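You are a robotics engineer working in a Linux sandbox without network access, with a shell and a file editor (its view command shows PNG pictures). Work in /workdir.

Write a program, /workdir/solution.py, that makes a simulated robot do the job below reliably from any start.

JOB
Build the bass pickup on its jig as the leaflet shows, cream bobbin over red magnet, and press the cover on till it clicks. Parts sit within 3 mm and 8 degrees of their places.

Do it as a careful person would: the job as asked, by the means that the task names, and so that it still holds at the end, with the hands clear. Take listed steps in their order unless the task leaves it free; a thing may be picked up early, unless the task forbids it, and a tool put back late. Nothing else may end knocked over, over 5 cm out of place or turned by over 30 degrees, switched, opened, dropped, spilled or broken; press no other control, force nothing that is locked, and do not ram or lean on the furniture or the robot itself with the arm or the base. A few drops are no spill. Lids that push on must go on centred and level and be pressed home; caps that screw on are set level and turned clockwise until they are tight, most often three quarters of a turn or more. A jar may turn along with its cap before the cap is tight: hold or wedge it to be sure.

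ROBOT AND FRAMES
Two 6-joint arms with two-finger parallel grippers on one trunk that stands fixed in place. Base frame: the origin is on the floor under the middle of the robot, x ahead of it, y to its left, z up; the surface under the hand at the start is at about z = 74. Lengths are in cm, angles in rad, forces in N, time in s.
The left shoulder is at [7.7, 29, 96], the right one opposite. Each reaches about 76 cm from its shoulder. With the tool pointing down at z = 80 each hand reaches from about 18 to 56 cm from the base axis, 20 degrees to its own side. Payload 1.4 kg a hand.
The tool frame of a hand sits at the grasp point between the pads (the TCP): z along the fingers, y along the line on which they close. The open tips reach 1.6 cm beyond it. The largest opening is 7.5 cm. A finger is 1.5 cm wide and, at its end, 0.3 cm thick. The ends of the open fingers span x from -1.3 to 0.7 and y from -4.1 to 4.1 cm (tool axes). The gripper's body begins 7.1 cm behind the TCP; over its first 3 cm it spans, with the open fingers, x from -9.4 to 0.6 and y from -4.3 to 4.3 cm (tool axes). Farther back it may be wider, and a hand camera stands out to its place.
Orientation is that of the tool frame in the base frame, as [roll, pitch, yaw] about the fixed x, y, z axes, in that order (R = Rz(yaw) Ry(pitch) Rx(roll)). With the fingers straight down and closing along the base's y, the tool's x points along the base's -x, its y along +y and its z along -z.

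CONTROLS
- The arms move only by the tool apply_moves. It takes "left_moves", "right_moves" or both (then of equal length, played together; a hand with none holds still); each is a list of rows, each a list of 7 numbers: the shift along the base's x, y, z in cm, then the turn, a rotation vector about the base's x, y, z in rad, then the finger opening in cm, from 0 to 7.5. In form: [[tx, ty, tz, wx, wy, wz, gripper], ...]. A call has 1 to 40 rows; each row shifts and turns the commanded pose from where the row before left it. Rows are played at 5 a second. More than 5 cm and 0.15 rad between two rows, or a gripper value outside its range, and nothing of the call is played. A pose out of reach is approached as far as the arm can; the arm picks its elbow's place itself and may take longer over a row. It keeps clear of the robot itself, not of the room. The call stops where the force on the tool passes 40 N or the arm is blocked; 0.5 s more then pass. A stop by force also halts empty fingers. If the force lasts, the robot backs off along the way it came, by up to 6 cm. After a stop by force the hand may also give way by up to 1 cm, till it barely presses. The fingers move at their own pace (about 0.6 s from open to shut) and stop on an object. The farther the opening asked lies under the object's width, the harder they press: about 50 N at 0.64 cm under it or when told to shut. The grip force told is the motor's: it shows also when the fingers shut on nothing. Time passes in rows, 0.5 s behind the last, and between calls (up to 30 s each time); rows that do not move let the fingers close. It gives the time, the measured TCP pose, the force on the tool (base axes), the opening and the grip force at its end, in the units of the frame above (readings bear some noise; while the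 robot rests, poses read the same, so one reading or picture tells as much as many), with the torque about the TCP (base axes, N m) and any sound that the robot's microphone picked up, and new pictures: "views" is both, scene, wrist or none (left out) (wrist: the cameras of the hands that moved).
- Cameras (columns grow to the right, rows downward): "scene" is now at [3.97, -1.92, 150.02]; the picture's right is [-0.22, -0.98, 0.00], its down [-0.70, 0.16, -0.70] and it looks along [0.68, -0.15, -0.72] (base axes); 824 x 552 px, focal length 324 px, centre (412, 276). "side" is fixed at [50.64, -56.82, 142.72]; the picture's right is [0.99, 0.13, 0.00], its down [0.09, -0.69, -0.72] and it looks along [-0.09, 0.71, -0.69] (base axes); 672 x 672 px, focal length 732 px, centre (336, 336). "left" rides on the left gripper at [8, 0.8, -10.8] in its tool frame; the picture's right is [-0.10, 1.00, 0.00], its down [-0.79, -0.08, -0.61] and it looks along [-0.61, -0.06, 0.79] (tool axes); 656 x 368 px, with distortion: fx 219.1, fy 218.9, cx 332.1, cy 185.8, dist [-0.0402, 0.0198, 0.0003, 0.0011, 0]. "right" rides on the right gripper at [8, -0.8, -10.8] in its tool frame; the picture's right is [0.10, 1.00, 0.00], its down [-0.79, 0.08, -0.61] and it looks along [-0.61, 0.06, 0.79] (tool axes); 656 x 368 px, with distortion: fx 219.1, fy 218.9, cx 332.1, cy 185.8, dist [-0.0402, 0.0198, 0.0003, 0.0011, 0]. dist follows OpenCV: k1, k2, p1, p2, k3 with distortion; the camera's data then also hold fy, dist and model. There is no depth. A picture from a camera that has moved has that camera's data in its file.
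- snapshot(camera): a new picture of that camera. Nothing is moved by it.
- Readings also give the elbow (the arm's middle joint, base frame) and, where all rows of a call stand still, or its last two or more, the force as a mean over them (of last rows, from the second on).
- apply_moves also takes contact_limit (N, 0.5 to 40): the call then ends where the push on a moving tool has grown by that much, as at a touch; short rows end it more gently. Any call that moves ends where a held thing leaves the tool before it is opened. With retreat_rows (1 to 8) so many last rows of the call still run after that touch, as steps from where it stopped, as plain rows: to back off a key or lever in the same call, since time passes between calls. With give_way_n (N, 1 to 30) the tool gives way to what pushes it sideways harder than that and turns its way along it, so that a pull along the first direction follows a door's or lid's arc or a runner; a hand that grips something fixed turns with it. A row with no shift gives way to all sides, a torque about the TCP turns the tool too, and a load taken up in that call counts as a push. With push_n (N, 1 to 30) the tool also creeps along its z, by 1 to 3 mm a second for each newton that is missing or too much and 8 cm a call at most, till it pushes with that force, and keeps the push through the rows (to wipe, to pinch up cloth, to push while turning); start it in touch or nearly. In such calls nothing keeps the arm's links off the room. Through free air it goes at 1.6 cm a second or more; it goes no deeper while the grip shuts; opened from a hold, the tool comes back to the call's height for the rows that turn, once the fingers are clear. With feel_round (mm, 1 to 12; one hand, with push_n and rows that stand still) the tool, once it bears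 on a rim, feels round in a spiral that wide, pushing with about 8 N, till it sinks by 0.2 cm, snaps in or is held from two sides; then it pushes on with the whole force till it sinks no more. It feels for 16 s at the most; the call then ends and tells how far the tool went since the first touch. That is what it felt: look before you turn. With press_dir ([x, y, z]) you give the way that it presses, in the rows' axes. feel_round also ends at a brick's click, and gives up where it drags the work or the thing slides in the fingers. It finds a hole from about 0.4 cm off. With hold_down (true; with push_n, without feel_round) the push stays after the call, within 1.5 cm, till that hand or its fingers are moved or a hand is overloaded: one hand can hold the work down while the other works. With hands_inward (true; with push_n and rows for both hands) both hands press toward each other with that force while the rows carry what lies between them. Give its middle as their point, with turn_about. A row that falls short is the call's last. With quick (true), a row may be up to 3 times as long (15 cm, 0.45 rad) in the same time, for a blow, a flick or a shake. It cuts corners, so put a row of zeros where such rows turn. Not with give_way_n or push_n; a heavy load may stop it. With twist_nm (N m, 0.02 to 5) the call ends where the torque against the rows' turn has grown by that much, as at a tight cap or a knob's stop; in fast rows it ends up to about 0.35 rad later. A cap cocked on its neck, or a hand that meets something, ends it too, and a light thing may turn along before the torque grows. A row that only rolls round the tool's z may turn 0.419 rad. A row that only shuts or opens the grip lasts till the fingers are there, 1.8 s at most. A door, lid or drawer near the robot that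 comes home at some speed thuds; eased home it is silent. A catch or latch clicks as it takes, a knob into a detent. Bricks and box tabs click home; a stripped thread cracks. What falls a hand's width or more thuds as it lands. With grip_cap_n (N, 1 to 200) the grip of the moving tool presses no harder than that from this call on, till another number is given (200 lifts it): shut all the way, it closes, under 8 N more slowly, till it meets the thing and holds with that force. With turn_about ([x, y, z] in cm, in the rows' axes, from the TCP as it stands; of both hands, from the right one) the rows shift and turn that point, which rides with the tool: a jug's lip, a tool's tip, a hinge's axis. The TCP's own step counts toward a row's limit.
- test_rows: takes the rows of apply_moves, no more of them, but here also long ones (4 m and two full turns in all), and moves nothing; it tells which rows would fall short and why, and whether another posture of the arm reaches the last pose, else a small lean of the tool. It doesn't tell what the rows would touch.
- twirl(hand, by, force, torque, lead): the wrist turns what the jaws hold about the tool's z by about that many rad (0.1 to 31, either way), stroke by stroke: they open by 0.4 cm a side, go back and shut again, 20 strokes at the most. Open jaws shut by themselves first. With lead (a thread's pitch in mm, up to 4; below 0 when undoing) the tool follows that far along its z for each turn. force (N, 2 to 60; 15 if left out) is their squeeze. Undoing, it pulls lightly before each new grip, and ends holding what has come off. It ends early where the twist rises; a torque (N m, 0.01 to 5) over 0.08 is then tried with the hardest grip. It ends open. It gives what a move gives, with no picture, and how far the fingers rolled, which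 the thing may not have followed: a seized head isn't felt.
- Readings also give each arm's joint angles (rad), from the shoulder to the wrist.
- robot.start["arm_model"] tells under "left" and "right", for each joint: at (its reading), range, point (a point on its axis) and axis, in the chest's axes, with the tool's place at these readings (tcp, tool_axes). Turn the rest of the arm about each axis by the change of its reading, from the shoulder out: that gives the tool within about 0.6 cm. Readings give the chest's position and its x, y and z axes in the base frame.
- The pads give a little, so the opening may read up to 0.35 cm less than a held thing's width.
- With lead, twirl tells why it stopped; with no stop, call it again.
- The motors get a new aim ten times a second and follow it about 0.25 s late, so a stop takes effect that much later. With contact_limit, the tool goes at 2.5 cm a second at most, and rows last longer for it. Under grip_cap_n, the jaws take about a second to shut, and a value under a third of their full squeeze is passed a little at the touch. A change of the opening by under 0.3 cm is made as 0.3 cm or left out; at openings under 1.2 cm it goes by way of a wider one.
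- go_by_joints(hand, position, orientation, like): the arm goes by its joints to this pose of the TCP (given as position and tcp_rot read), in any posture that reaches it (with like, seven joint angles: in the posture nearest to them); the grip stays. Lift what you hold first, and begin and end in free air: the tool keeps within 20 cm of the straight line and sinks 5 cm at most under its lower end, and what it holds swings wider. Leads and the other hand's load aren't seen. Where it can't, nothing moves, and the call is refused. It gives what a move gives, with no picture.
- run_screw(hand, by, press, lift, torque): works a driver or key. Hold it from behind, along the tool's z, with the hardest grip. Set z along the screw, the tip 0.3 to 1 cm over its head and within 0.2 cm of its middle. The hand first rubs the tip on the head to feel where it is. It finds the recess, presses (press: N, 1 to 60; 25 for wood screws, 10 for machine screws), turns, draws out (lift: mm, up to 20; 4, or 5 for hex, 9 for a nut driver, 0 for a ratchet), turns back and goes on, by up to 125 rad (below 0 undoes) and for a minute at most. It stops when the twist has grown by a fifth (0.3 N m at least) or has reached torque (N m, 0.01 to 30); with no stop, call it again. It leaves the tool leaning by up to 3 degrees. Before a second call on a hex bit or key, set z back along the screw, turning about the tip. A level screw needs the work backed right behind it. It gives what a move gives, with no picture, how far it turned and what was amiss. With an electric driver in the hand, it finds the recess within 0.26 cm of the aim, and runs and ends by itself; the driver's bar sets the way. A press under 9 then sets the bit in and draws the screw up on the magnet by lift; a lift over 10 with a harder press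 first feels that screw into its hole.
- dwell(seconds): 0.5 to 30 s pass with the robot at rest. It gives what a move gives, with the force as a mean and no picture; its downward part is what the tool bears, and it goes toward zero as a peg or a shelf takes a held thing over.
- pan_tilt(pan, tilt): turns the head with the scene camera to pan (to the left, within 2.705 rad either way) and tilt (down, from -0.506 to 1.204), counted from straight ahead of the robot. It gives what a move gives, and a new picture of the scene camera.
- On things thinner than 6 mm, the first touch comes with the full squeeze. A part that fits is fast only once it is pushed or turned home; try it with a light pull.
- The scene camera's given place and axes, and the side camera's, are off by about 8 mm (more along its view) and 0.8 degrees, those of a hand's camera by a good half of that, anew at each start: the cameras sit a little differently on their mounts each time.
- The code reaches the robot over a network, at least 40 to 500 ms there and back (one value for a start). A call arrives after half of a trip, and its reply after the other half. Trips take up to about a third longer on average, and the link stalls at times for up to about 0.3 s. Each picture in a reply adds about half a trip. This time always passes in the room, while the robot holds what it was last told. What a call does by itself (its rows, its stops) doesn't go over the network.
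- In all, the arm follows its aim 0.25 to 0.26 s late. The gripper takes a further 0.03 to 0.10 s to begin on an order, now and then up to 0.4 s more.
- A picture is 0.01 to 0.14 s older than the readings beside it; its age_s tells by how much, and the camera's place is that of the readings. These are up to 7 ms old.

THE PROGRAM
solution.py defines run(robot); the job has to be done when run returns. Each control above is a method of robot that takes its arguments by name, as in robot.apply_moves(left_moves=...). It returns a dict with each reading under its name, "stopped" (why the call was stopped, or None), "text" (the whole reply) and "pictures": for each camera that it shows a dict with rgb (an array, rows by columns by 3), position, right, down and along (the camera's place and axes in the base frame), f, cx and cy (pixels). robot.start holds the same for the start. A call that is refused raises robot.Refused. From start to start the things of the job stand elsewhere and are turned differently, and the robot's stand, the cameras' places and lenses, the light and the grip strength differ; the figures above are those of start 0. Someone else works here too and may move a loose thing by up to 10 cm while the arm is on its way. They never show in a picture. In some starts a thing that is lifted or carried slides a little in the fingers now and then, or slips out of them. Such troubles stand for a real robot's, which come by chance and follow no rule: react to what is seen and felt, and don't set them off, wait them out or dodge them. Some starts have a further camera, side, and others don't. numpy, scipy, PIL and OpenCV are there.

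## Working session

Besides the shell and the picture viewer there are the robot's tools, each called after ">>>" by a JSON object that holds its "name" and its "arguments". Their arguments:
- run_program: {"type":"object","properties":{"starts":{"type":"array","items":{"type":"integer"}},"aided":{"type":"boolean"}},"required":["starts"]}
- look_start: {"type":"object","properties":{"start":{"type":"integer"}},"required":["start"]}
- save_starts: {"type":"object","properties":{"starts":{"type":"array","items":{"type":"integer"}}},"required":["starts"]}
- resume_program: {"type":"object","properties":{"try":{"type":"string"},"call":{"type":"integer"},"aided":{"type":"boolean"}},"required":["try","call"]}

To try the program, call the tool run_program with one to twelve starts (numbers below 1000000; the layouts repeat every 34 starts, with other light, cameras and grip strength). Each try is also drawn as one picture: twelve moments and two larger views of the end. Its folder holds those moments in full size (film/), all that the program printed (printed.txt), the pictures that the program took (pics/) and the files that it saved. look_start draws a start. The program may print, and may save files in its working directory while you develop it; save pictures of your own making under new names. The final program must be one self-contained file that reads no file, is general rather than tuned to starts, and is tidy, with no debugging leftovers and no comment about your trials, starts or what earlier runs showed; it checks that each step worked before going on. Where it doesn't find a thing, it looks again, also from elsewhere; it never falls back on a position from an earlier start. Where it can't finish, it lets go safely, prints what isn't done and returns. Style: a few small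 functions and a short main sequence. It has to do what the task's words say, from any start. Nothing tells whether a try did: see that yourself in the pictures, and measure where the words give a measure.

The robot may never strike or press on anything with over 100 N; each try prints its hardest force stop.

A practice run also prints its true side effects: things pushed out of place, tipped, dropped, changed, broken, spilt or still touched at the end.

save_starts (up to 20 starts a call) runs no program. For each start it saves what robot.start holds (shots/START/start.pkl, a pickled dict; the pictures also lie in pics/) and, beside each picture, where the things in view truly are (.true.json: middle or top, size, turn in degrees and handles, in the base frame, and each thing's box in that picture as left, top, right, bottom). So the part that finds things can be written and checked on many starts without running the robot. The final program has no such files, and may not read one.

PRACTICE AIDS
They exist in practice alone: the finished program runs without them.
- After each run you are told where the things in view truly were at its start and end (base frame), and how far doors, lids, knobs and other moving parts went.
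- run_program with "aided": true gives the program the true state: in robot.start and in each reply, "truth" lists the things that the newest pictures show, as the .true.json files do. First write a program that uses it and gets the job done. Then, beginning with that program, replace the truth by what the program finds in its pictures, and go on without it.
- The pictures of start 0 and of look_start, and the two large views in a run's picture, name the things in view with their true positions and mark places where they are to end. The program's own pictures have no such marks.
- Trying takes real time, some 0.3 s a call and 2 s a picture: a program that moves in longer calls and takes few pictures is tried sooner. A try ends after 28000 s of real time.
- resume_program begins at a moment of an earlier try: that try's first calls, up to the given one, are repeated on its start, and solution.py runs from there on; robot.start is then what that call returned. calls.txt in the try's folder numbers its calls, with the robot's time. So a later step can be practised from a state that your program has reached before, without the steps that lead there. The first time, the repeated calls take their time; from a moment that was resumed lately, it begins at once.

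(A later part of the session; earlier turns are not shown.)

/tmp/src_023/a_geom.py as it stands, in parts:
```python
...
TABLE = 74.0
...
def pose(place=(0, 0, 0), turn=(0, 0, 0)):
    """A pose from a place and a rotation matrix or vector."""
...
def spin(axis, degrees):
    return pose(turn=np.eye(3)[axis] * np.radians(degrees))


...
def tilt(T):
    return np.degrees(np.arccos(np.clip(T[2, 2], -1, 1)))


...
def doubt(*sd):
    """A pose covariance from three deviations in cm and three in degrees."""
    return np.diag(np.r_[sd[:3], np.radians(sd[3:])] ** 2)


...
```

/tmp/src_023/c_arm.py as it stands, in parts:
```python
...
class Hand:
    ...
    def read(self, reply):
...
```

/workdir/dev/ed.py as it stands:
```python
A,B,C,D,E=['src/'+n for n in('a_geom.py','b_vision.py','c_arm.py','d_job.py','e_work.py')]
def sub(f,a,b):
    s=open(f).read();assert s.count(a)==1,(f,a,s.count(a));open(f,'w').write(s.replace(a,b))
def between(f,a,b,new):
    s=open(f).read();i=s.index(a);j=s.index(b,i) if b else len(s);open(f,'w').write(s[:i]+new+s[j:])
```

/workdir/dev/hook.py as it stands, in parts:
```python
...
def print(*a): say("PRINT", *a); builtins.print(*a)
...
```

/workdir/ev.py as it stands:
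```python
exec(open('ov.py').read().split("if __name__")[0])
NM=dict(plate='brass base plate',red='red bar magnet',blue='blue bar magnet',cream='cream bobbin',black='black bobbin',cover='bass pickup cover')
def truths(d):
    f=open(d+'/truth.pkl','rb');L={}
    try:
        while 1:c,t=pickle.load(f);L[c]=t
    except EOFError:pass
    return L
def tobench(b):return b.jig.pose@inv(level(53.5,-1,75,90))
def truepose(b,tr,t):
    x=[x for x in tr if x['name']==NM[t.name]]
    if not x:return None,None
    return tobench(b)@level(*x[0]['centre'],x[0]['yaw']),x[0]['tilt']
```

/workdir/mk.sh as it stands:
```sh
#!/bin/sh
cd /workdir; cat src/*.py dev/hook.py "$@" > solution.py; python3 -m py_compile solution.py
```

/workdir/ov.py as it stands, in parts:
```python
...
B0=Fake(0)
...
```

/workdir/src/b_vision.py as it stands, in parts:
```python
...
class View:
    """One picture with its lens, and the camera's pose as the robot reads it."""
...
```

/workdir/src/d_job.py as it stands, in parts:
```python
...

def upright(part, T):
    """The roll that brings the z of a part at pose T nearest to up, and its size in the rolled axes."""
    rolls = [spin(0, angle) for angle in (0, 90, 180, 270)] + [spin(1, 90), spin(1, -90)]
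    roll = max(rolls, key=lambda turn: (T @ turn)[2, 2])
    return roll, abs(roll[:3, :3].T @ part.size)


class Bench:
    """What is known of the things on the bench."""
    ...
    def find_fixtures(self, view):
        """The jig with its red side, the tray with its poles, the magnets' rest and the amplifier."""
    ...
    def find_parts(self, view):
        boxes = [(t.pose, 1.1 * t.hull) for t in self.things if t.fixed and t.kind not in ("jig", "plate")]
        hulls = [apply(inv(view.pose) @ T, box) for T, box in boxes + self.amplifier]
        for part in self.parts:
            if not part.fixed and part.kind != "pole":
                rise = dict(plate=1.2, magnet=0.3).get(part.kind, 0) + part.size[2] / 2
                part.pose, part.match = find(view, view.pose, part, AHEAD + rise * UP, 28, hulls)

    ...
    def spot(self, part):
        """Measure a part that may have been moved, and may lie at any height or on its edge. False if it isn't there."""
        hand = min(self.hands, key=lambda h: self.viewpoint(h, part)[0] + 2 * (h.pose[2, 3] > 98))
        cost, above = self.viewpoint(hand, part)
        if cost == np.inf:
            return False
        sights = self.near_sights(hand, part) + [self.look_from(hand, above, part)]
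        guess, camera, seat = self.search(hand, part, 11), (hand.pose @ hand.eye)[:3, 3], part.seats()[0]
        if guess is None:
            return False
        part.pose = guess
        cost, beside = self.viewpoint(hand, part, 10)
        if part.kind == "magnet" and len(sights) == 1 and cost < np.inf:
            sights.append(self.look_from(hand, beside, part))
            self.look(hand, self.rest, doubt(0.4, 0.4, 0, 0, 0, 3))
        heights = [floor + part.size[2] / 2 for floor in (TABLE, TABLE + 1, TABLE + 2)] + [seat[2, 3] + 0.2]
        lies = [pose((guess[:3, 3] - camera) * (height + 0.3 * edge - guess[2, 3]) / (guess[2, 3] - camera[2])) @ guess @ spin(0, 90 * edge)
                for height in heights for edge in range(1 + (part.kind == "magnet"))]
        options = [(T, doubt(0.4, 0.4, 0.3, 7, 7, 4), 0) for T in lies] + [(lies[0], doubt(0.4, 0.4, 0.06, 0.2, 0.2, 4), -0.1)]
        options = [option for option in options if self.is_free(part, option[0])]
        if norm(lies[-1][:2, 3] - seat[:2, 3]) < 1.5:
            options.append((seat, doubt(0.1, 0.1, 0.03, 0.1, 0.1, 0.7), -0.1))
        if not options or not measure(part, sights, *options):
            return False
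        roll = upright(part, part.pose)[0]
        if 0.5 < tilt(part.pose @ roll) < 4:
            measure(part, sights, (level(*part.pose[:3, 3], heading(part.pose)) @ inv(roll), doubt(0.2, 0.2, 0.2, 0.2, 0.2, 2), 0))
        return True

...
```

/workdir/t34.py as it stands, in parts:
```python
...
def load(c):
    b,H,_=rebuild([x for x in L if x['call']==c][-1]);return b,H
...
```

```bash
cd /workdir; python3 - <<'E'
exec(open('dev/ed.py').read())
between(D,"        heights = [floor + part.size","        options = [option for option in options if self.is_free",'''        floors = [TABLE, TABLE + 1, TABLE + 2, seat[2, 3] + 0.2 - part.size[2] / 2]
        rolls = dict(magnet=(0, 90), bobbin=(0, 25, -25)).get(part.kind, [0])
        lies = [in_line(camera, guess, floor + part.size[2] / 2 + abs(roll) / 300) @ spin(0, roll)
                for floor, roll in product(floors, rolls)]
        options = [(T, doubt(0.4, 0.4, 0.3, 7, 7, 4), 0.05 * (5 < tilt(T) < 45)) for T in lies]
        options.append((lies[0], doubt(0.4, 0.4, 0.06, 0.2, 0.2, 4), -0.1))
''')
sub(D,'''def upright(part, T):''','''def in_line(camera, T, height):
    """The pose at that height which the camera sees in the same direction as T."""
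    return pose((T[:3, 3] - camera) * (height - T[2, 3]) / (T[2, 3] - camera[2])) @ T


def upright(part, T):''')
E
./mk.sh;  python3 t52.py 023:50 210 232 194 192 023:47 108 133 2>&1 | cut -c1-200; cat t13.py | head -30
```

```text
    0.54/137/0.8 0.50/76/1.2 0.36/127/1.2 *0.55/137/0.1 0.49/76/0.7 0.32/119/1.0
runs/023_start50 210 black True [-0.08 -0.07  0.08] tilt 27 true 26
    0.36/136/0.9 *0.58/76/1.2 0.37/136/1.1 0.35/136/0.5 0.50/76/0.7 0.30/118/0.7
runs/023_start50 232 black True [ 0.98 -0.11 -0.68] tilt 54 true 26
    0.46/134/0.0 0.46/134/0.0 0.33/112/0.1 0.46/134/0.1 0.45/134/0.2 0.31/112/1.9 0.37/131/2.2 0.29/135/2.2 0.31/112/2.1 0.30/132/3.4 0.28/134/4.0 0.32/132/2.8 *0.46/134/0.0
runs/023_start50 194 black True [ 0.   -0.01  0.02] tilt 0 true 0
    0.71/256/0.1 0.72/256/0.1 0.45/255/0.8 0.72/256/0.1 0.71/256/0.1 0.72/256/0.1 *0.71/256/0.1
runs/023_start50 192 cream True [-0.01 -0.05  0.1 ] tilt 0 true 0
    0.75/100/0.1 0.42/100/0.9 0.74/100/0.1 0.42/100/0.9 0.75/94/0.1 0.36/93/2.2 0.75/93/0.1 0.37/91/2.2 *0.74/100/0.1
runs/023_start47 108 blue True [-0.03  0.03  0.06] tilt 0 true 0
    0.66/64/0.2 0.57/69/0.1 0.68/100/0.2 0.63/100/0.1 *0.64/100/0.2
runs/023_start47 133 blue True [ 0.01 -0.13 -0.1 ] tilt 0 true 11
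exec(open('sim0.py').read())
from PIL import Image
for p in sorted(glob.glob('runs/008_start*/pics/*_scene.png')):
    if '/000_' in p:continue
    j=json.load(open(p[:-3]+'json'));j['rgb']=np.array(Image.open(p).convert('RGB'));v=View(j)
    b=Bench(Fake(0));b.find_fixtures(v);b.find_parts(v);J=b.jig.pose[:3,3]-(53.5,-1,75)
    hulls=[apply(inv(v.pose)@t.pose,t.hull*1.15) for t in(b.jig,)]
    T,sc=find(v,v.pose,Thing('rest','rest'),AHEAD+.15*UP,25,hulls)
    print(p[5:16],T[:2,3]-J[:2],round(heading(T)),round(sc,2),heading(b.jig.pose),b.fixtures[0][0][:2,3]-J[:2],[round(t.match,2) for t in [b.jig,b.tray]+b.parts if t.match])
```

```bash
cd /workdir; cat > t53.py <<'E'
exec(open('ev.py').read())
import glob
for d in sorted(glob.glob('runs/01[789]_start*')+glob.glob('runs/02[23]_start*')):
    P=sorted(glob.glob(d+'/pics/*_scene.png'))
    p=P[1];j=json.load(open(p[:-3]+'json'));j['rgb']=np.array(Image.open(p).convert('RGB'));v=View(j)
    b=Bench(B0);b.find_fixtures(v);b.find_parts(v);tr=list(truths(d).values())[0]
    E=[norm(truepose(b,tr,t)[0][:2,3]-t.pose[:2,3]) for t in b.parts if t.name in NM]
    M=[t.match for t in b.parts if t.name in NM]
    if max(E)>1 or min(M)<.35 or not b.amplifier:print(d[5:],np.round(E,1),np.round(M,2),len(b.amplifier))
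print('done')
E
time python3 t53.py; ./mk.sh; rm -rf /tmp/src_024; cp -r src /tmp/src_024
```

```text
018_start4 [0.2 0.2 0.2 0.1 0.5 1.1] [0.66 0.77 0.76 0.72 0.67 0.71] 3
019_start4 [0.2 0.2 0.2 0.1 0.5 1.1] [0.66 0.77 0.76 0.72 0.67 0.71] 3
022_start42 [0.4 0.7 0.9 0.3 0.3 1.1] [0.66 0.78 0.74 0.75 0.68 0.72] 3
022_start45 [0.2 0.3 0.3 0.2 0.3 1. ] [0.6  0.8  0.76 0.75 0.64 0.69] 3
done
real	3m4.571s
user	3m52.190s
sys	0m4.036s
```

>>> {"name": "run_program", "arguments": {"starts": [47,51,52,53,54,55,56,57,58,59], "aided": true}}

```text
start 47: the program ran to its end; ended at 1134 s after 404 calls; force stops 0; side effects: none; picture: runs/024_start47/film.png
truly, at the start (base frame, cm): brass base plate middle [44.0, 14.2, 76.0], turned -90.0 degrees; red bar magnet middle [48.9, 11.9, 74.3], turned -92.0 degrees; cream bobbin middle [42.3, 0.6, 74.6], turned -91.0 degrees; blue bar magnet middle [56.8, 16.7, 74.3], turned -83.0 degrees; black bobbin middle [36.5, 2.0, 74.6], turned -68.0 degrees; pole piece middle [48.6, -14.1, 75.5], turned -90.0 degrees; pole piece middle [48.6, -17.9, 75.5], turned -90.0 degrees; pole piece middle [52.2, -14.1, 75.5], turned -90.0 degrees; pole piece middle [52.2, -17.9, 75.5], turned -90.0 degrees; pole piece middle [55.8, -14.1, 75.5], turned -90.0 degrees; pole piece middle [55.8, -17.9, 75.5], turned -90.0 degrees; pole piece middle [59.4, -14.1, 75.5], turned -90.0 degrees; pole piece middle [59.4, -17.9, 75.5], turned -87.0 degrees; bass pickup cover middle [62.5, 14.9, 75.0], turned -95.0 degrees; thumb nut middle [42.1, 27.9, 89.7], turned -90.0 degrees; rectifier valve middle [42.1, 32.0, 82.6], turned -90.0 degrees
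truly, at the end (base frame, cm): brass base plate middle [53.5, -1.0, 76.8], turned -90.0 degrees; red bar magnet middle [52.4, -1.1, 76.5], turned -90.0 degrees; cream bobbin middle [52.3, -1.0, 77.4], turned -90.0 degrees; blue bar magnet middle [54.6, -1.0, 76.5], turned -90.0 degrees; black bobbin middle [54.5, -1.0, 77.4], turned -90.0 degrees; pole piece middle [54.6, -0.1, 77.7], turned -90.0 degrees; pole piece middle [54.6, 1.9, 77.7], turned -91.0 degrees; pole piece middle [54.5, -4.0, 77.7], turned -90.0 degrees; pole piece middle [54.6, -2.0, 77.7], turned -91.0 degrees; pole piece middle [52.4, -0.1, 77.7], turned -94.0 degrees; pole piece middle [52.4, 1.9, 77.7], turned -91.0 degrees; pole piece middle [52.3, -4.0, 77.7], turned -90.0 degrees; pole piece middle [52.4, -2.0, 77.7], turned -86.0 degrees; bass pickup cover middle [53.5, -1.0, 77.3], turned -90.0 degrees; thumb nut middle [42.1, 27.9, 89.7], turned -90.0 degrees; valve cage middle [42.1, 38.0, 86.0], turned -90.0 degrees
truly, parts that move: amplifier tone knob turns from -135 (shut) to 135 (open) degrees: -135 at the start, -135 to -135 on the way, -135 at the end
cover: stopped in row 2 (left hand): the arm was blocked (hand on something outside); the commanded pose is now the measured one; trying again
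The pickup is built and its cover has clicked.

start 51: the program ran to its end; ended at 1052 s after 440 calls; force stops 0; side effects: none; picture: runs/024_start51/film.png
truly, at the start (base frame, cm): brass base plate middle [44.0, 14.2, 76.0], turned -90.0 degrees; red bar magnet middle [49.2, 13.5, 74.3], turned -85.0 degrees; cream bobbin middle [39.3, 1.5, 74.6], turned -109.0 degrees; blue bar magnet middle [54.4, 13.7, 75.2], turned -94.0 degrees; black bobbin middle [43.4, -11.1, 74.6], turned -71.0 degrees; pole piece middle [48.6, -14.1, 75.5], turned -90.0 degrees; pole piece middle [48.6, -17.9, 75.5], turned -90.0 degrees; pole piece middle [52.2, -14.1, 75.5], turned -90.0 degrees; pole piece middle [52.2, -17.9, 75.5], turned -90.0 degrees; pole piece middle [55.8, -14.1, 75.5], turned -90.0 degrees; pole piece middle [55.8, -17.9, 75.5], turned -90.0 degrees; pole piece middle [59.4, -14.1, 75.5], turned -90.0 degrees; pole piece middle [59.4, -17.9, 75.5], turned -90.0 degrees; bass pickup cover middle [61.4, 19.2, 75.0], turned -85.0 degrees; thumb nut middle [42.1, 48.1, 89.7], turned -90.0 degrees; valve cage middle [42.1, 38.0, 86.0], turned -90.0 degrees
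truly, at the end (base frame, cm): brass base plate middle [53.5, -1.0, 76.8], turned -90.0 degrees; red bar magnet middle [52.4, -0.9, 76.5], turned 90.0 degrees; cream bobbin middle [52.4, -1.0, 77.4], turned -90.0 degrees; blue bar magnet middle [54.7, -1.1, 76.5], turned -90.0 degrees; black bobbin middle [54.7, -1.0, 77.4], turned -90.0 degrees; pole piece middle [54.7, 0.0, 77.7], turned -92.0 degrees; pole piece middle [54.7, 1.9, 77.7], turned -91.0 degrees; pole piece middle [54.7, -3.9, 77.7], turned -91.0 degrees; pole piece middle [54.7, -2.0, 77.7], turned -91.0 degrees; pole piece middle [52.4, 0.0, 77.7], turned -90.0 degrees; pole piece middle [52.4, 1.9, 77.7], turned -91.0 degrees; pole piece middle [52.4, -3.9, 77.7], turned -90.0 degrees; pole piece middle [52.4, -2.0, 77.7], turned -90.0 degrees; bass pickup cover middle [61.4, 19.2, 75.0], turned -85.0 degrees; thumb nut middle [42.1, 27.9, 89.7], turned -90.0 degrees; valve cage middle [42.1, 38.0, 86.0], turned -90.0 degrees
truly, parts that move: amplifier tone knob turns from -135 (shut) to 135 (open) degrees: -135 at the start, -135 to -135 on the way, -135 at the end
cover: no grasp reaches it; trying again
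cover: stopped in row 2 (right hand): the arm was blocked (hand on something outside); the commanded pose is now the measured one; trying again
cover: stopped in row 2 (right hand): the arm was blocked (hand on something outside); the commanded pose is now the measured one; trying again
cover: stopped in row 2 (right hand): the arm was blocked (hand on something outside); the commanded pose is now the measured one; trying again
cover: stopped in row 2 (right hand): the arm was blocked (hand on something outside); the commanded pose is now the measured one; trying again
Not done: the cover is on, but no click was heard. Not in place: nothing

start 52: the program ran to its end; ended at 1269 s after 467 calls; force stops 0; side effects: none; picture: runs/024_start52/film.png
truly, at the start (base frame, cm): brass base plate middle [44.0, 14.2, 76.0], turned -90.0 degrees; red bar magnet middle [50.2, 14.3, 75.2], turned -93.0 degrees; cream bobbin middle [38.4, 2.0, 74.6], turned -58.0 degrees; blue bar magnet middle [56.8, 15.8, 74.3], turned -90.0 degrees; black bobbin middle [41.0, -8.3, 74.6], turned -89.0 degrees; pole piece middle [48.6, -14.1, 75.5], turned -90.0 degrees; pole piece middle [48.6, -17.9, 75.5], turned -99.0 degrees; pole piece middle [52.2, -14.1, 75.5], turned -90.0 degrees; pole piece middle [52.2, -17.9, 75.5], turned -90.0 degrees; pole piece middle [55.8, -14.1, 75.5], turned -90.0 degrees; pole piece middle [55.8, -17.9, 75.5], turned -90.0 degrees; pole piece middle [59.4, -14.1, 75.5], turned -90.0 degrees; pole piece middle [59.4, -17.9, 75.5], turned -90.0 degrees; bass pickup cover middle [63.2, 12.6, 75.0], turned -76.0 degrees; thumb nut middle [42.1, 27.9, 89.7], turned -90.0 degrees; rectifier valve middle [42.1, 32.0, 82.6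], turned -90.0 degrees
truly, at the end (base frame, cm): brass base plate middle [53.5, -1.0, 76.8], turned -90.0 degrees; red bar magnet middle [52.4, -1.0, 76.5], turned 90.0 degrees; cream bobbin middle [52.3, -1.0, 77.4], turned -90.0 degrees; blue bar magnet middle [54.6, -1.1, 76.5], turned -90.0 degrees; black bobbin middle [54.5, -1.0, 77.4], turned -90.0 degrees; pole piece middle [54.6, -0.1, 77.7], turned -94.0 degrees; pole piece middle [54.6, 1.9, 77.7], turned -99.0 degrees; pole piece middle [54.5, -4.0, 77.7], turned -91.0 degrees; pole piece middle [54.6, -2.0, 77.7], turned -90.0 degrees; pole piece middle [52.3, -0.1, 77.7], turned -90.0 degrees; pole piece middle [52.3, 1.9, 77.7], turned -90.0 degrees; pole piece middle [52.3, -4.0, 77.7], turned -90.0 degrees; pole piece middle [52.3, -2.0, 77.7], turned -90.0 degrees; bass pickup cover middle [53.5, -1.0, 77.3], turned -90.0 degrees; thumb nut middle [42.1, 27.9, 89.7], turned -90.0 degrees; valve cage middle [42.1, 38.0, 86.0], turned -90.0 degrees
cover: stopped in row 2 (left hand): the arm was blocked (hand on something outside); the commanded pose is now the measured one; trying again
The pickup is built and its cover has clicked.

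start 53: the program ran to its end; ended at 1237 s after 424 calls; force stops 0; side effects: none; picture: runs/024_start53/film.png
truly, at the start (base frame, cm): brass base plate middle [44.0, 14.2, 76.0], turned -90.0 degrees; red bar magnet middle [50.3, 14.6, 75.2], turned -100.0 degrees; cream bobbin middle [41.3, 0.9, 74.6], turned -80.0 degrees; blue bar magnet middle [54.7, 14.0, 75.2], turned -95.0 degrees; black bobbin middle [44.3, -12.0, 74.6], turned -97.0 degrees; pole piece middle [48.6, -14.1, 75.5], turned -90.0 degrees; pole piece middle [48.6, -17.9, 75.5], turned -90.0 degrees; pole piece middle [52.2, -14.1, 75.5], turned -90.0 degrees; pole piece middle [52.2, -17.9, 75.5], turned -90.0 degrees; pole piece middle [55.8, -14.1, 75.5], turned -90.0 degrees; pole piece middle [55.8, -17.9, 75.5], turned -90.0 degrees; pole piece middle [59.4, -14.1, 75.5], turned -90.0 degrees; pole piece middle [59.4, -17.9, 75.5], turned -90.0 degrees; bass pickup cover middle [64.1, 17.4, 75.0], turned -94.0 degrees; thumb nut middle [42.1, 27.9, 89.7], turned -90.0 degrees; rectifier valve middle [42.1, 32.0, 82.6], turned -90.0 degrees
truly, at the end (base frame, cm): brass base plate middle [53.5, -1.0, 76.8], turned -90.0 degrees; red bar magnet middle [52.3, -1.1, 76.5], turned 90.0 degrees; cream bobbin middle [52.3, -1.0, 77.4], turned -90.0 degrees; blue bar magnet middle [54.6, -1.1, 76.5], turned -90.0 degrees; black bobbin middle [54.5, -1.0, 77.4], turned -90.0 degrees; pole piece middle [54.5, -0.1, 77.7], turned -98.0 degrees; pole piece middle [54.5, 1.9, 77.7], turned -91.0 degrees; pole piece middle [54.5, -4.0, 77.7], turned -91.0 degrees; pole piece middle [54.5, -2.0, 77.7], turned -90.0 degrees; pole piece middle [52.4, -0.1,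 77.7], turned -97.0 degrees; pole piece middle [52.3, 1.9, 77.7], turned -91.0 degrees; pole piece middle [52.3, -4.0, 77.7], turned -90.0 degrees; pole piece middle [52.3, -2.0, 77.7], turned -90.0 degrees; bass pickup cover middle [53.5, -1.0, 77.3], turned -90.0 degrees; thumb nut middle [42.1, 27.9, 89.7], turned -90.0 degrees; valve cage middle [42.1, 38.0, 86.0], turned -90.0 degrees
truly, parts that move: amplifier tone knob turns from -135 (shut) to 135 (open) degrees: -135 at the start, -135 to -135 on the way, -135 at the end
The pickup is built and its cover has clicked.

start 54: the program ran to its end; ended at 237 s after 106 calls; force stops 0; side effects: none; picture: runs/024_start54/film.png
truly, at the start (base frame, cm): brass base plate middle [44.0, 14.2, 76.0], turned -90.0 degrees; red bar magnet middle [48.4, 14.1, 74.3], turned -93.0 degrees; cream bobbin middle [41.6, -0.4, 74.6], turned -71.0 degrees; blue bar magnet middle [55.0, 14.5, 75.2], turned -88.0 degrees; black bobbin middle [41.9, -17.1, 74.6], turned -58.0 degrees; pole piece middle [48.6, -14.1, 75.5], turned -90.0 degrees; pole piece middle [48.6, -17.9, 75.5], turned -90.0 degrees; pole piece middle [52.2, -14.1, 75.5], turned -90.0 degrees; pole piece middle [52.2, -17.9, 75.5], turned -90.0 degrees; pole piece middle [55.8, -14.1, 75.5], turned -90.0 degrees; pole piece middle [55.8, -17.9, 75.5], turned -90.0 degrees; pole piece middle [59.4, -14.1, 75.5], turned -90.0 degrees; pole piece middle [59.4, -17.9, 75.5], turned -90.0 degrees; bass pickup cover middle [61.3, 19.2, 75.0], turned -83.0 degrees; thumb nut middle [42.1, 27.9, 89.7], turned -90.0 degrees; flannel middle [35.5, -53.4, 76.0], its own corners [[31.9, -41.4, 74.2], [35.3, -52.5, 74.1], [46.6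, -61.9, 75.8], [30.9, -51.9, 74.2]], 24% lying open
truly, at the end (base frame, cm): brass base plate middle [53.5, -1.0, 76.8], turned -90.0 degrees; red bar magnet middle [48.4, 14.1, 74.3], turned -93.0 degrees; cream bobbin middle [41.6, -0.4, 74.6], turned -71.0 degrees; blue bar magnet middle [55.0, 14.5, 75.2], turned -88.0 degrees; black bobbin middle [41.9, -17.1, 74.6], turned -58.0 degrees; pole piece middle [48.6, -14.1, 75.5], turned -90.0 degrees; pole piece middle [48.6, -17.9, 75.5], turned -90.0 degrees; pole piece middle [52.2, -14.1, 75.5], turned -90.0 degrees; pole piece middle [52.2, -17.9, 75.5], turned -90.0 degrees; pole piece middle [55.8, -14.1, 75.5], turned -90.0 degrees; pole piece middle [55.8, -17.9, 75.5], turned -90.0 degrees; pole piece middle [59.4, -14.1, 75.5], turned -90.0 degrees; pole piece middle [59.4, -17.9, 75.5], turned -90.0 degrees; bass pickup cover middle [61.3, 19.2, 75.0], turned -83.0 degrees; thumb nut middle [42.1, 27.9, 89.7], turned -90.0 degrees; valve cage middle [42.1, 38.0, 86.0], turned -90.0 degrees
red: no grasp reaches it; trying again
red: no grasp reaches it; trying again
red: no grasp reaches it; trying again
red: no grasp reaches it; trying again
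red: no grasp reaches it; trying again
red: no grasp reaches it; trying again
red: no grasp reaches it; trying again
red: no grasp reaches it; trying again
red: no grasp reaches it; trying again
red: no grasp reaches it; trying again
red: no grasp reaches it; trying again
red: no grasp reaches it; trying again
red: no grasp reaches it; trying again
red: no grasp reaches it; trying again
red: no grasp reaches it; trying again
red: no grasp reaches it; trying again
Not done: the red does not go into its place. Not in place: red, blue, cream, black, pole, pole, pole, pole, pole, pole, pole, pole, cover

start 55: the program ran to its end; ended at 1147 s after 474 calls; force stops 0; side effects: none; picture: runs/024_start55/film.png
truly, at the start (base frame, cm): brass base plate middle [44.0, 14.2, 76.0], turned -90.0 degrees; red bar magnet middle [49.2, 14.5, 74.3], turned -90.0 degrees; cream bobbin middle [44.5, 1.3, 74.6], turned -77.0 degrees; blue bar magnet middle [55.1, 14.2, 75.2], turned -90.0 degrees; black bobbin middle [34.5, -3.7, 74.6], turned -107.0 degrees; pole piece middle [48.6, -14.1, 75.5], turned -90.0 degrees; pole piece middle [48.6, -17.9, 75.5], turned -90.0 degrees; pole piece middle [52.2, -14.1, 75.5], turned -90.0 degrees; pole piece middle [52.2, -17.9, 75.5], turned -90.0 degrees; pole piece middle [55.8, -14.1, 75.5], turned -90.0 degrees; pole piece middle [55.8, -17.9, 75.5], turned -90.0 degrees; pole piece middle [59.4, -14.1, 75.5], turned -81.0 degrees; pole piece middle [59.4, -17.9, 75.5], turned -90.0 degrees; bass pickup cover middle [61.7, 17.7, 75.0], turned -91.0 degrees; thumb nut middle [42.1, 48.1, 89.7], turned -90.0 degrees; valve cage middle [42.1, 38.0, 86.0], turned -90.0 degrees
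truly, at the end (base frame, cm): brass base plate middle [53.5, -1.0, 76.8], turned -90.0 degrees; red bar magnet middle [52.4, -1.1, 76.5], turned 90.0 degrees; cream bobbin middle [52.4, -1.0, 77.4], turned -90.0 degrees; blue bar magnet middle [54.7, -1.1, 76.5], turned -90.0 degrees; black bobbin middle [54.7, -1.0, 77.4], turned -90.0 degrees; pole piece middle [54.7, 0.0, 77.7], turned -91.0 degrees; pole piece middle [54.7, 1.9, 77.7], turned -94.0 degrees; pole piece middle [54.7, -3.9, 77.7], turned -90.0 degrees; pole piece middle [54.7, -2.0, 77.7], turned -90.0 degrees; pole piece middle [52.4, 0.0, 77.7], turned -93.0 degrees; pole piece middle [52.4, 1.9, 77.7], turned -90.0 degrees; pole piece middle [52.4, -3.9, 77.7], turned -79.0 degrees; pole piece middle [52.4, -2.0, 77.7], turned -91.0 degrees; bass pickup cover middle [61.7, 17.7, 75.0], turned -91.0 degrees; thumb nut middle [42.1, 27.9, 89.7], turned -90.0 degrees; valve cage middle [42.1, 38.0, 86.0], turned -90.0 degrees
truly, parts that move: amplifier tone knob turns from -135 (shut) to 135 (open) degrees: -135 at the start, -135 to -135 on the way, -135 at the end
cover: stopped in row 2 (right hand): the arm was blocked (hand on something outside); the commanded pose is now the measured one; trying again
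cover: stopped in row 2 (right hand): the arm was blocked (hand on something outside); the commanded pose is now the measured one; trying again
cover: stopped in row 2 (right hand): the arm was blocked (hand on something outside); the commanded pose is now the measured one; trying again
cover: stopped in row 2 (right hand): the arm was blocked (hand on something outside); the commanded pose is now the measured one; trying again
Not done: the cover is on, but no click was heard. Not in place: nothing

start 56: the program ran to its end; ended at 1136 s after 462 calls; force stops 0; side effects: none; picture: runs/024_start56/film.png
truly, at the start (base frame, cm): brass base plate middle [44.0, 14.2, 76.0], turned -90.0 degrees; red bar magnet middle [42.4, 2.2, 74.3], turned -97.0 degrees; cream bobbin middle [37.8, -0.6, 74.6], turned -104.0 degrees; blue bar magnet middle [54.8, 13.9, 75.2], turned -92.0 degrees; black bobbin middle [42.8, -16.3, 74.6], turned -84.0 degrees; pole piece middle [48.6, -14.1, 75.5], turned -90.0 degrees; pole piece middle [48.6, -17.9, 75.5], turned -90.0 degrees; pole piece middle [52.2, -14.1, 75.5], turned -90.0 degrees; pole piece middle [52.2, -17.9, 75.5], turned -90.0 degrees; pole piece middle [55.8, -14.1, 75.5], turned -90.0 degrees; pole piece middle [55.8, -17.9, 75.5], turned -90.0 degrees; pole piece middle [59.4, -14.1, 75.5], turned -90.0 degrees; pole piece middle [59.4, -17.9, 75.5], turned -90.0 degrees; bass pickup cover middle [60.8, 19.2, 75.0], turned -101.0 degrees; thumb nut middle [42.1, 48.1, 89.7], turned -90.0 degrees; valve cage middle [42.1, 38.0, 86.0], turned -90.0 degrees
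truly, at the end (base frame, cm): brass base plate middle [53.5, -1.0, 76.8], turned -90.0 degrees; red bar magnet middle [52.4, -1.0, 76.5], turned -90.0 degrees; cream bobbin middle [52.4, -1.0, 77.4], turned -90.0 degrees; blue bar magnet middle [54.7, -0.9, 76.5], turned -90.0 degrees; black bobbin middle [54.7, -1.0, 77.4], turned -90.0 degrees; pole piece middle [54.7, 0.0, 77.7], turned -90.0 degrees; pole piece middle [54.7, 1.9, 77.7], turned -90.0 degrees; pole piece middle [54.7, -3.9, 77.7], turned -91.0 degrees; pole piece middle [54.7, -2.0, 77.7], turned -91.0 degrees; pole piece middle [52.4, 0.0, 77.7], turned -90.0 degrees; pole piece middle [52.4, 1.9, 77.7], turned -90.0 degrees; pole piece middle [52.4, -3.9, 77.7], turned -91.0 degrees; pole piece middle [52.4, -2.0, 77.7], turned -90.0 degrees; bass pickup cover middle [60.8, 19.2, 75.0], turned -101.0 degrees; thumb nut middle [42.1, 27.9, 89.7], turned -90.0 degrees; valve cage middle [42.1, 38.0, 86.0], turned -90.0 degrees
truly, parts that move: amplifier tone knob turns from -135 (shut) to 135 (open) degrees: -135 at the start, -135 to -135 on the way, -135 at the end
cover: no grasp reaches it; trying again
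cover: no grasp reaches it; trying again
cover: no grasp reaches it; trying again
cover: stopped in row 2 (left hand): the arm was blocked (hand on something outside); the commanded pose is now the measured one; trying again
cover: stopped in row 2 (left hand): the arm was blocked (hand on something outside); the commanded pose is now the measured one; trying again
cover: stopped in row 2 (left hand): the arm was blocked (hand on something outside); the commanded pose is now the measured one; trying again
cover: stopped in row 2 (left hand): the arm was blocked (hand on something outside); the commanded pose is now the measured one; trying again
Not done: the cover is on, but no click was heard. Not in place: nothing

start 57: the program ran to its end; ended at 1104 s after 422 calls; force stops 0; side effects: none; picture: runs/024_start57/film.png
truly, at the start (base frame, cm): brass base plate middle [44.0, 14.2, 76.0], turned -90.0 degrees; red bar magnet middle [48.7, 13.8, 74.3], turned -90.0 degrees; cream bobbin middle [42.2, 0.3, 74.6], turned -89.0 degrees; blue bar magnet middle [57.2, 16.1, 74.3], turned -88.0 degrees; black bobbin middle [43.1, -18.1, 74.6], turned -94.0 degrees; pole piece middle [48.6, -14.1, 75.5], turned -90.0 degrees; pole piece middle [48.6, -17.9, 75.5], turned -90.0 degrees; pole piece middle [52.2, -14.1, 75.5], turned -90.0 degrees; pole piece middle [52.2, -17.9, 75.5], turned -90.0 degrees; pole piece middle [55.8, -14.1, 75.5], turned -90.0 degrees; pole piece middle [55.8, -17.9, 75.5], turned -90.0 degrees; pole piece middle [59.4, -14.1, 75.5], turned -90.0 degrees; pole piece middle [59.4, -17.9, 75.5], turned -90.0 degrees; bass pickup cover middle [62.8, 3.3, 75.0], turned -81.0 degrees; thumb nut middle [42.1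, 48.1, 89.7], turned -90.0 degrees; valve cage middle [42.1, 38.0, 86.0], turned -90.0 degrees
truly, at the end (base frame, cm): brass base plate middle [53.5, -1.0, 76.8], turned -90.0 degrees; red bar magnet middle [52.4, -1.1, 76.5], turned 90.0 degrees; cream bobbin middle [52.4, -1.0, 77.4], turned -90.0 degrees; blue bar magnet middle [54.6, -1.1, 76.5], turned -90.0 degrees; black bobbin middle [54.5, -1.0, 77.4], turned -90.0 degrees; pole piece middle [54.5, 0.0, 77.7], turned -90.0 degrees; pole piece middle [54.5, 1.9, 77.7], turned -90.0 degrees; pole piece middle [54.6, -3.9, 77.7], turned -90.0 degrees; pole piece middle [54.5, -2.0, 77.7], turned -91.0 degrees; pole piece middle [52.3, -0.1, 77.7], turned -90.0 degrees; pole piece middle [52.3, 1.9, 77.7], turned -89.0 degrees; pole piece middle [52.4, -3.9, 77.7], turned -90.0 degrees; pole piece middle [52.4, -2.0, 77.7], turned -91.0 degrees; bass pickup cover middle [53.5, -1.0, 77.3], turned -90.0 degrees; thumb nut middle [42.1, 27.9, 89.7], turned -90.0 degrees; valve cage middle [42.1, 38.0, 86.0], turned -90.0 degrees
truly, parts that move: amplifier tone knob turns from -135 (shut) to 135 (open) degrees: -135 at the start, -135 to -135 on the way, -135 at the end
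The pickup is built and its cover has clicked.

start 58: the program ran to its end; ended at 1119 s after 417 calls; force stops 0; side effects: none; picture: runs/024_start58/film.png
truly, at the start (base frame, cm): brass base plate middle [44.0, 14.2, 76.0], turned -90.0 degrees; red bar magnet middle [49.1, 15.8, 74.3], turned -84.0 degrees; cream bobbin middle [40.7, 1.9, 74.6], turned -94.0 degrees; blue bar magnet middle [55.3, 14.5, 75.2], turned -93.0 degrees; black bobbin middle [43.0, -10.8, 74.6], turned -92.0 degrees; pole piece middle [48.6, -14.1, 75.5], turned -90.0 degrees; pole piece middle [48.6, -17.9, 75.5], turned -90.0 degrees; pole piece middle [52.2, -14.1, 75.5], turned -90.0 degrees; pole piece middle [52.2, -17.9, 75.5], turned -90.0 degrees; pole piece middle [55.8, -14.1, 75.5], turned -90.0 degrees; pole piece middle [55.8, -17.9, 75.5], turned -90.0 degrees; pole piece middle [59.4, -14.1, 75.5], turned -90.0 degrees; pole piece middle [59.4, -17.9, 75.5], turned -90.0 degrees; bass pickup cover middle [61.9, 13.7, 75.0], turned -88.0 degrees; thumb nut middle [42.1, 48.1, 89.7], turned -90.0 degrees; valve cage middle [42.1, 38.0, 86.0], turned -90.0 degrees
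truly, at the end (base frame, cm): brass base plate middle [53.5, -1.0, 76.8], turned -90.0 degrees; red bar magnet middle [52.3, -1.1, 76.5], turned -90.0 degrees; cream bobbin middle [52.3, -1.0, 77.4], turned -90.0 degrees; blue bar magnet middle [54.6, -1.0, 76.5], turned -89.0 degrees; black bobbin middle [54.5, -1.0, 77.4], turned -90.0 degrees; pole piece middle [54.5, 0.0, 77.7], turned -92.0 degrees; pole piece middle [54.5, 1.9, 77.7], turned -96.0 degrees; pole piece middle [54.6, -3.9, 77.7], turned -91.0 degrees; pole piece middle [54.6, -2.0, 77.7], turned -93.0 degrees; pole piece middle [52.4, 0.0, 77.7], turned -92.0 degrees; pole piece middle [52.3, 1.9, 77.7], turned -90.0 degrees; pole piece middle [52.3, -3.9, 77.7], turned -92.0 degrees; pole piece middle [52.4, -2.0, 77.7], turned -91.0 degrees; bass pickup cover middle [53.5, -1.0, 77.3], turned -90.0 degrees; thumb nut middle [42.1, 27.9, 89.7], turned -90.0 degrees; valve cage middle [42.1, 38.0, 86.0], turned -90.0 degrees
truly, parts that move: amplifier tone knob turns from -135 (shut) to 135 (open) degrees: -135 at the start, -135 to -135 on the way, -135 at the end
The pickup is built and its cover has clicked.

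start 59: the program ran to its end; ended at 1027 s after 433 calls; force stops 0; side effects: none; picture: runs/024_start59/film.png
truly, at the start (base frame, cm): brass base plate middle [44.0, 14.2, 76.0], turned -90.0 degrees; red bar magnet middle [51.0, 13.9, 75.2], turned -88.0 degrees; cream bobbin middle [42.3, 0.2, 74.6], turned -96.0 degrees; blue bar magnet middle [55.1, 14.2, 75.2], turned -90.0 degrees; black bobbin middle [34.9, 0.1, 74.6], turned -120.0 degrees; pole piece middle [48.6, -14.1, 75.5], turned -90.0 degrees; pole piece middle [48.6, -17.9, 75.5], turned -90.0 degrees; pole piece middle [52.2, -14.1, 75.5], turned -90.0 degrees; pole piece middle [52.2, -17.9, 75.5], turned -90.0 degrees; pole piece middle [55.8, -14.1, 75.5], turned -90.0 degrees; pole piece middle [55.8, -17.9, 75.5], turned -90.0 degrees; pole piece middle [59.4, -14.1, 75.5], turned -90.0 degrees; pole piece middle [59.4, -17.9, 75.5], turned -90.0 degrees; bass pickup cover middle [64.9, 8.9, 75.0], turned -117.0 degrees; thumb nut middle [42.1, 48.1, 89.7], turned -90.0 degrees; valve cage middle [42.1, 38.0, 86.0], turned -90.0 degrees
truly, at the end (base frame, cm): brass base plate middle [53.5, -1.0, 76.8], turned -90.0 degrees; red bar magnet middle [52.4, -1.1, 76.5], turned 90.0 degrees; cream bobbin middle [52.4, -1.0, 77.4], turned -89.0 degrees; blue bar magnet middle [54.7, -1.0, 76.5], turned -90.0 degrees; black bobbin middle [54.6, -1.0, 77.4], turned -89.0 degrees; pole piece middle [54.6, 0.0, 77.7], turned -92.0 degrees; pole piece middle [54.6, 1.9, 77.7], turned -94.0 degrees; pole piece middle [54.6, -3.9, 77.7], turned -82.0 degrees; pole piece middle [54.6, -2.0, 77.7], turned -89.0 degrees; pole piece middle [52.4, 0.0, 77.7], turned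 -89.0 degrees; pole piece middle [52.4, 1.9, 77.7], turned -89.0 degrees; pole piece middle [52.4, -3.9, 77.7], turned -90.0 degrees; pole piece middle [52.4, -2.0, 77.7], turned -90.0 degrees; bass pickup cover middle [53.5, -1.0, 77.3], turned -90.0 degrees; thumb nut middle [42.1, 27.9, 89.7], turned -90.0 degrees; valve cage middle [42.1, 38.0, 86.0], turned -90.0 degrees
cover: it is not where it was seen; trying again
cover: stopped in row 2 (left hand): the arm was blocked (hand on something outside); the commanded pose is now the measured one; trying again
cover: stopped in row 2 (left hand): the arm was blocked (hand on something outside); the commanded pose is now the measured one; trying again
The pickup is built and its cover has clicked.
```

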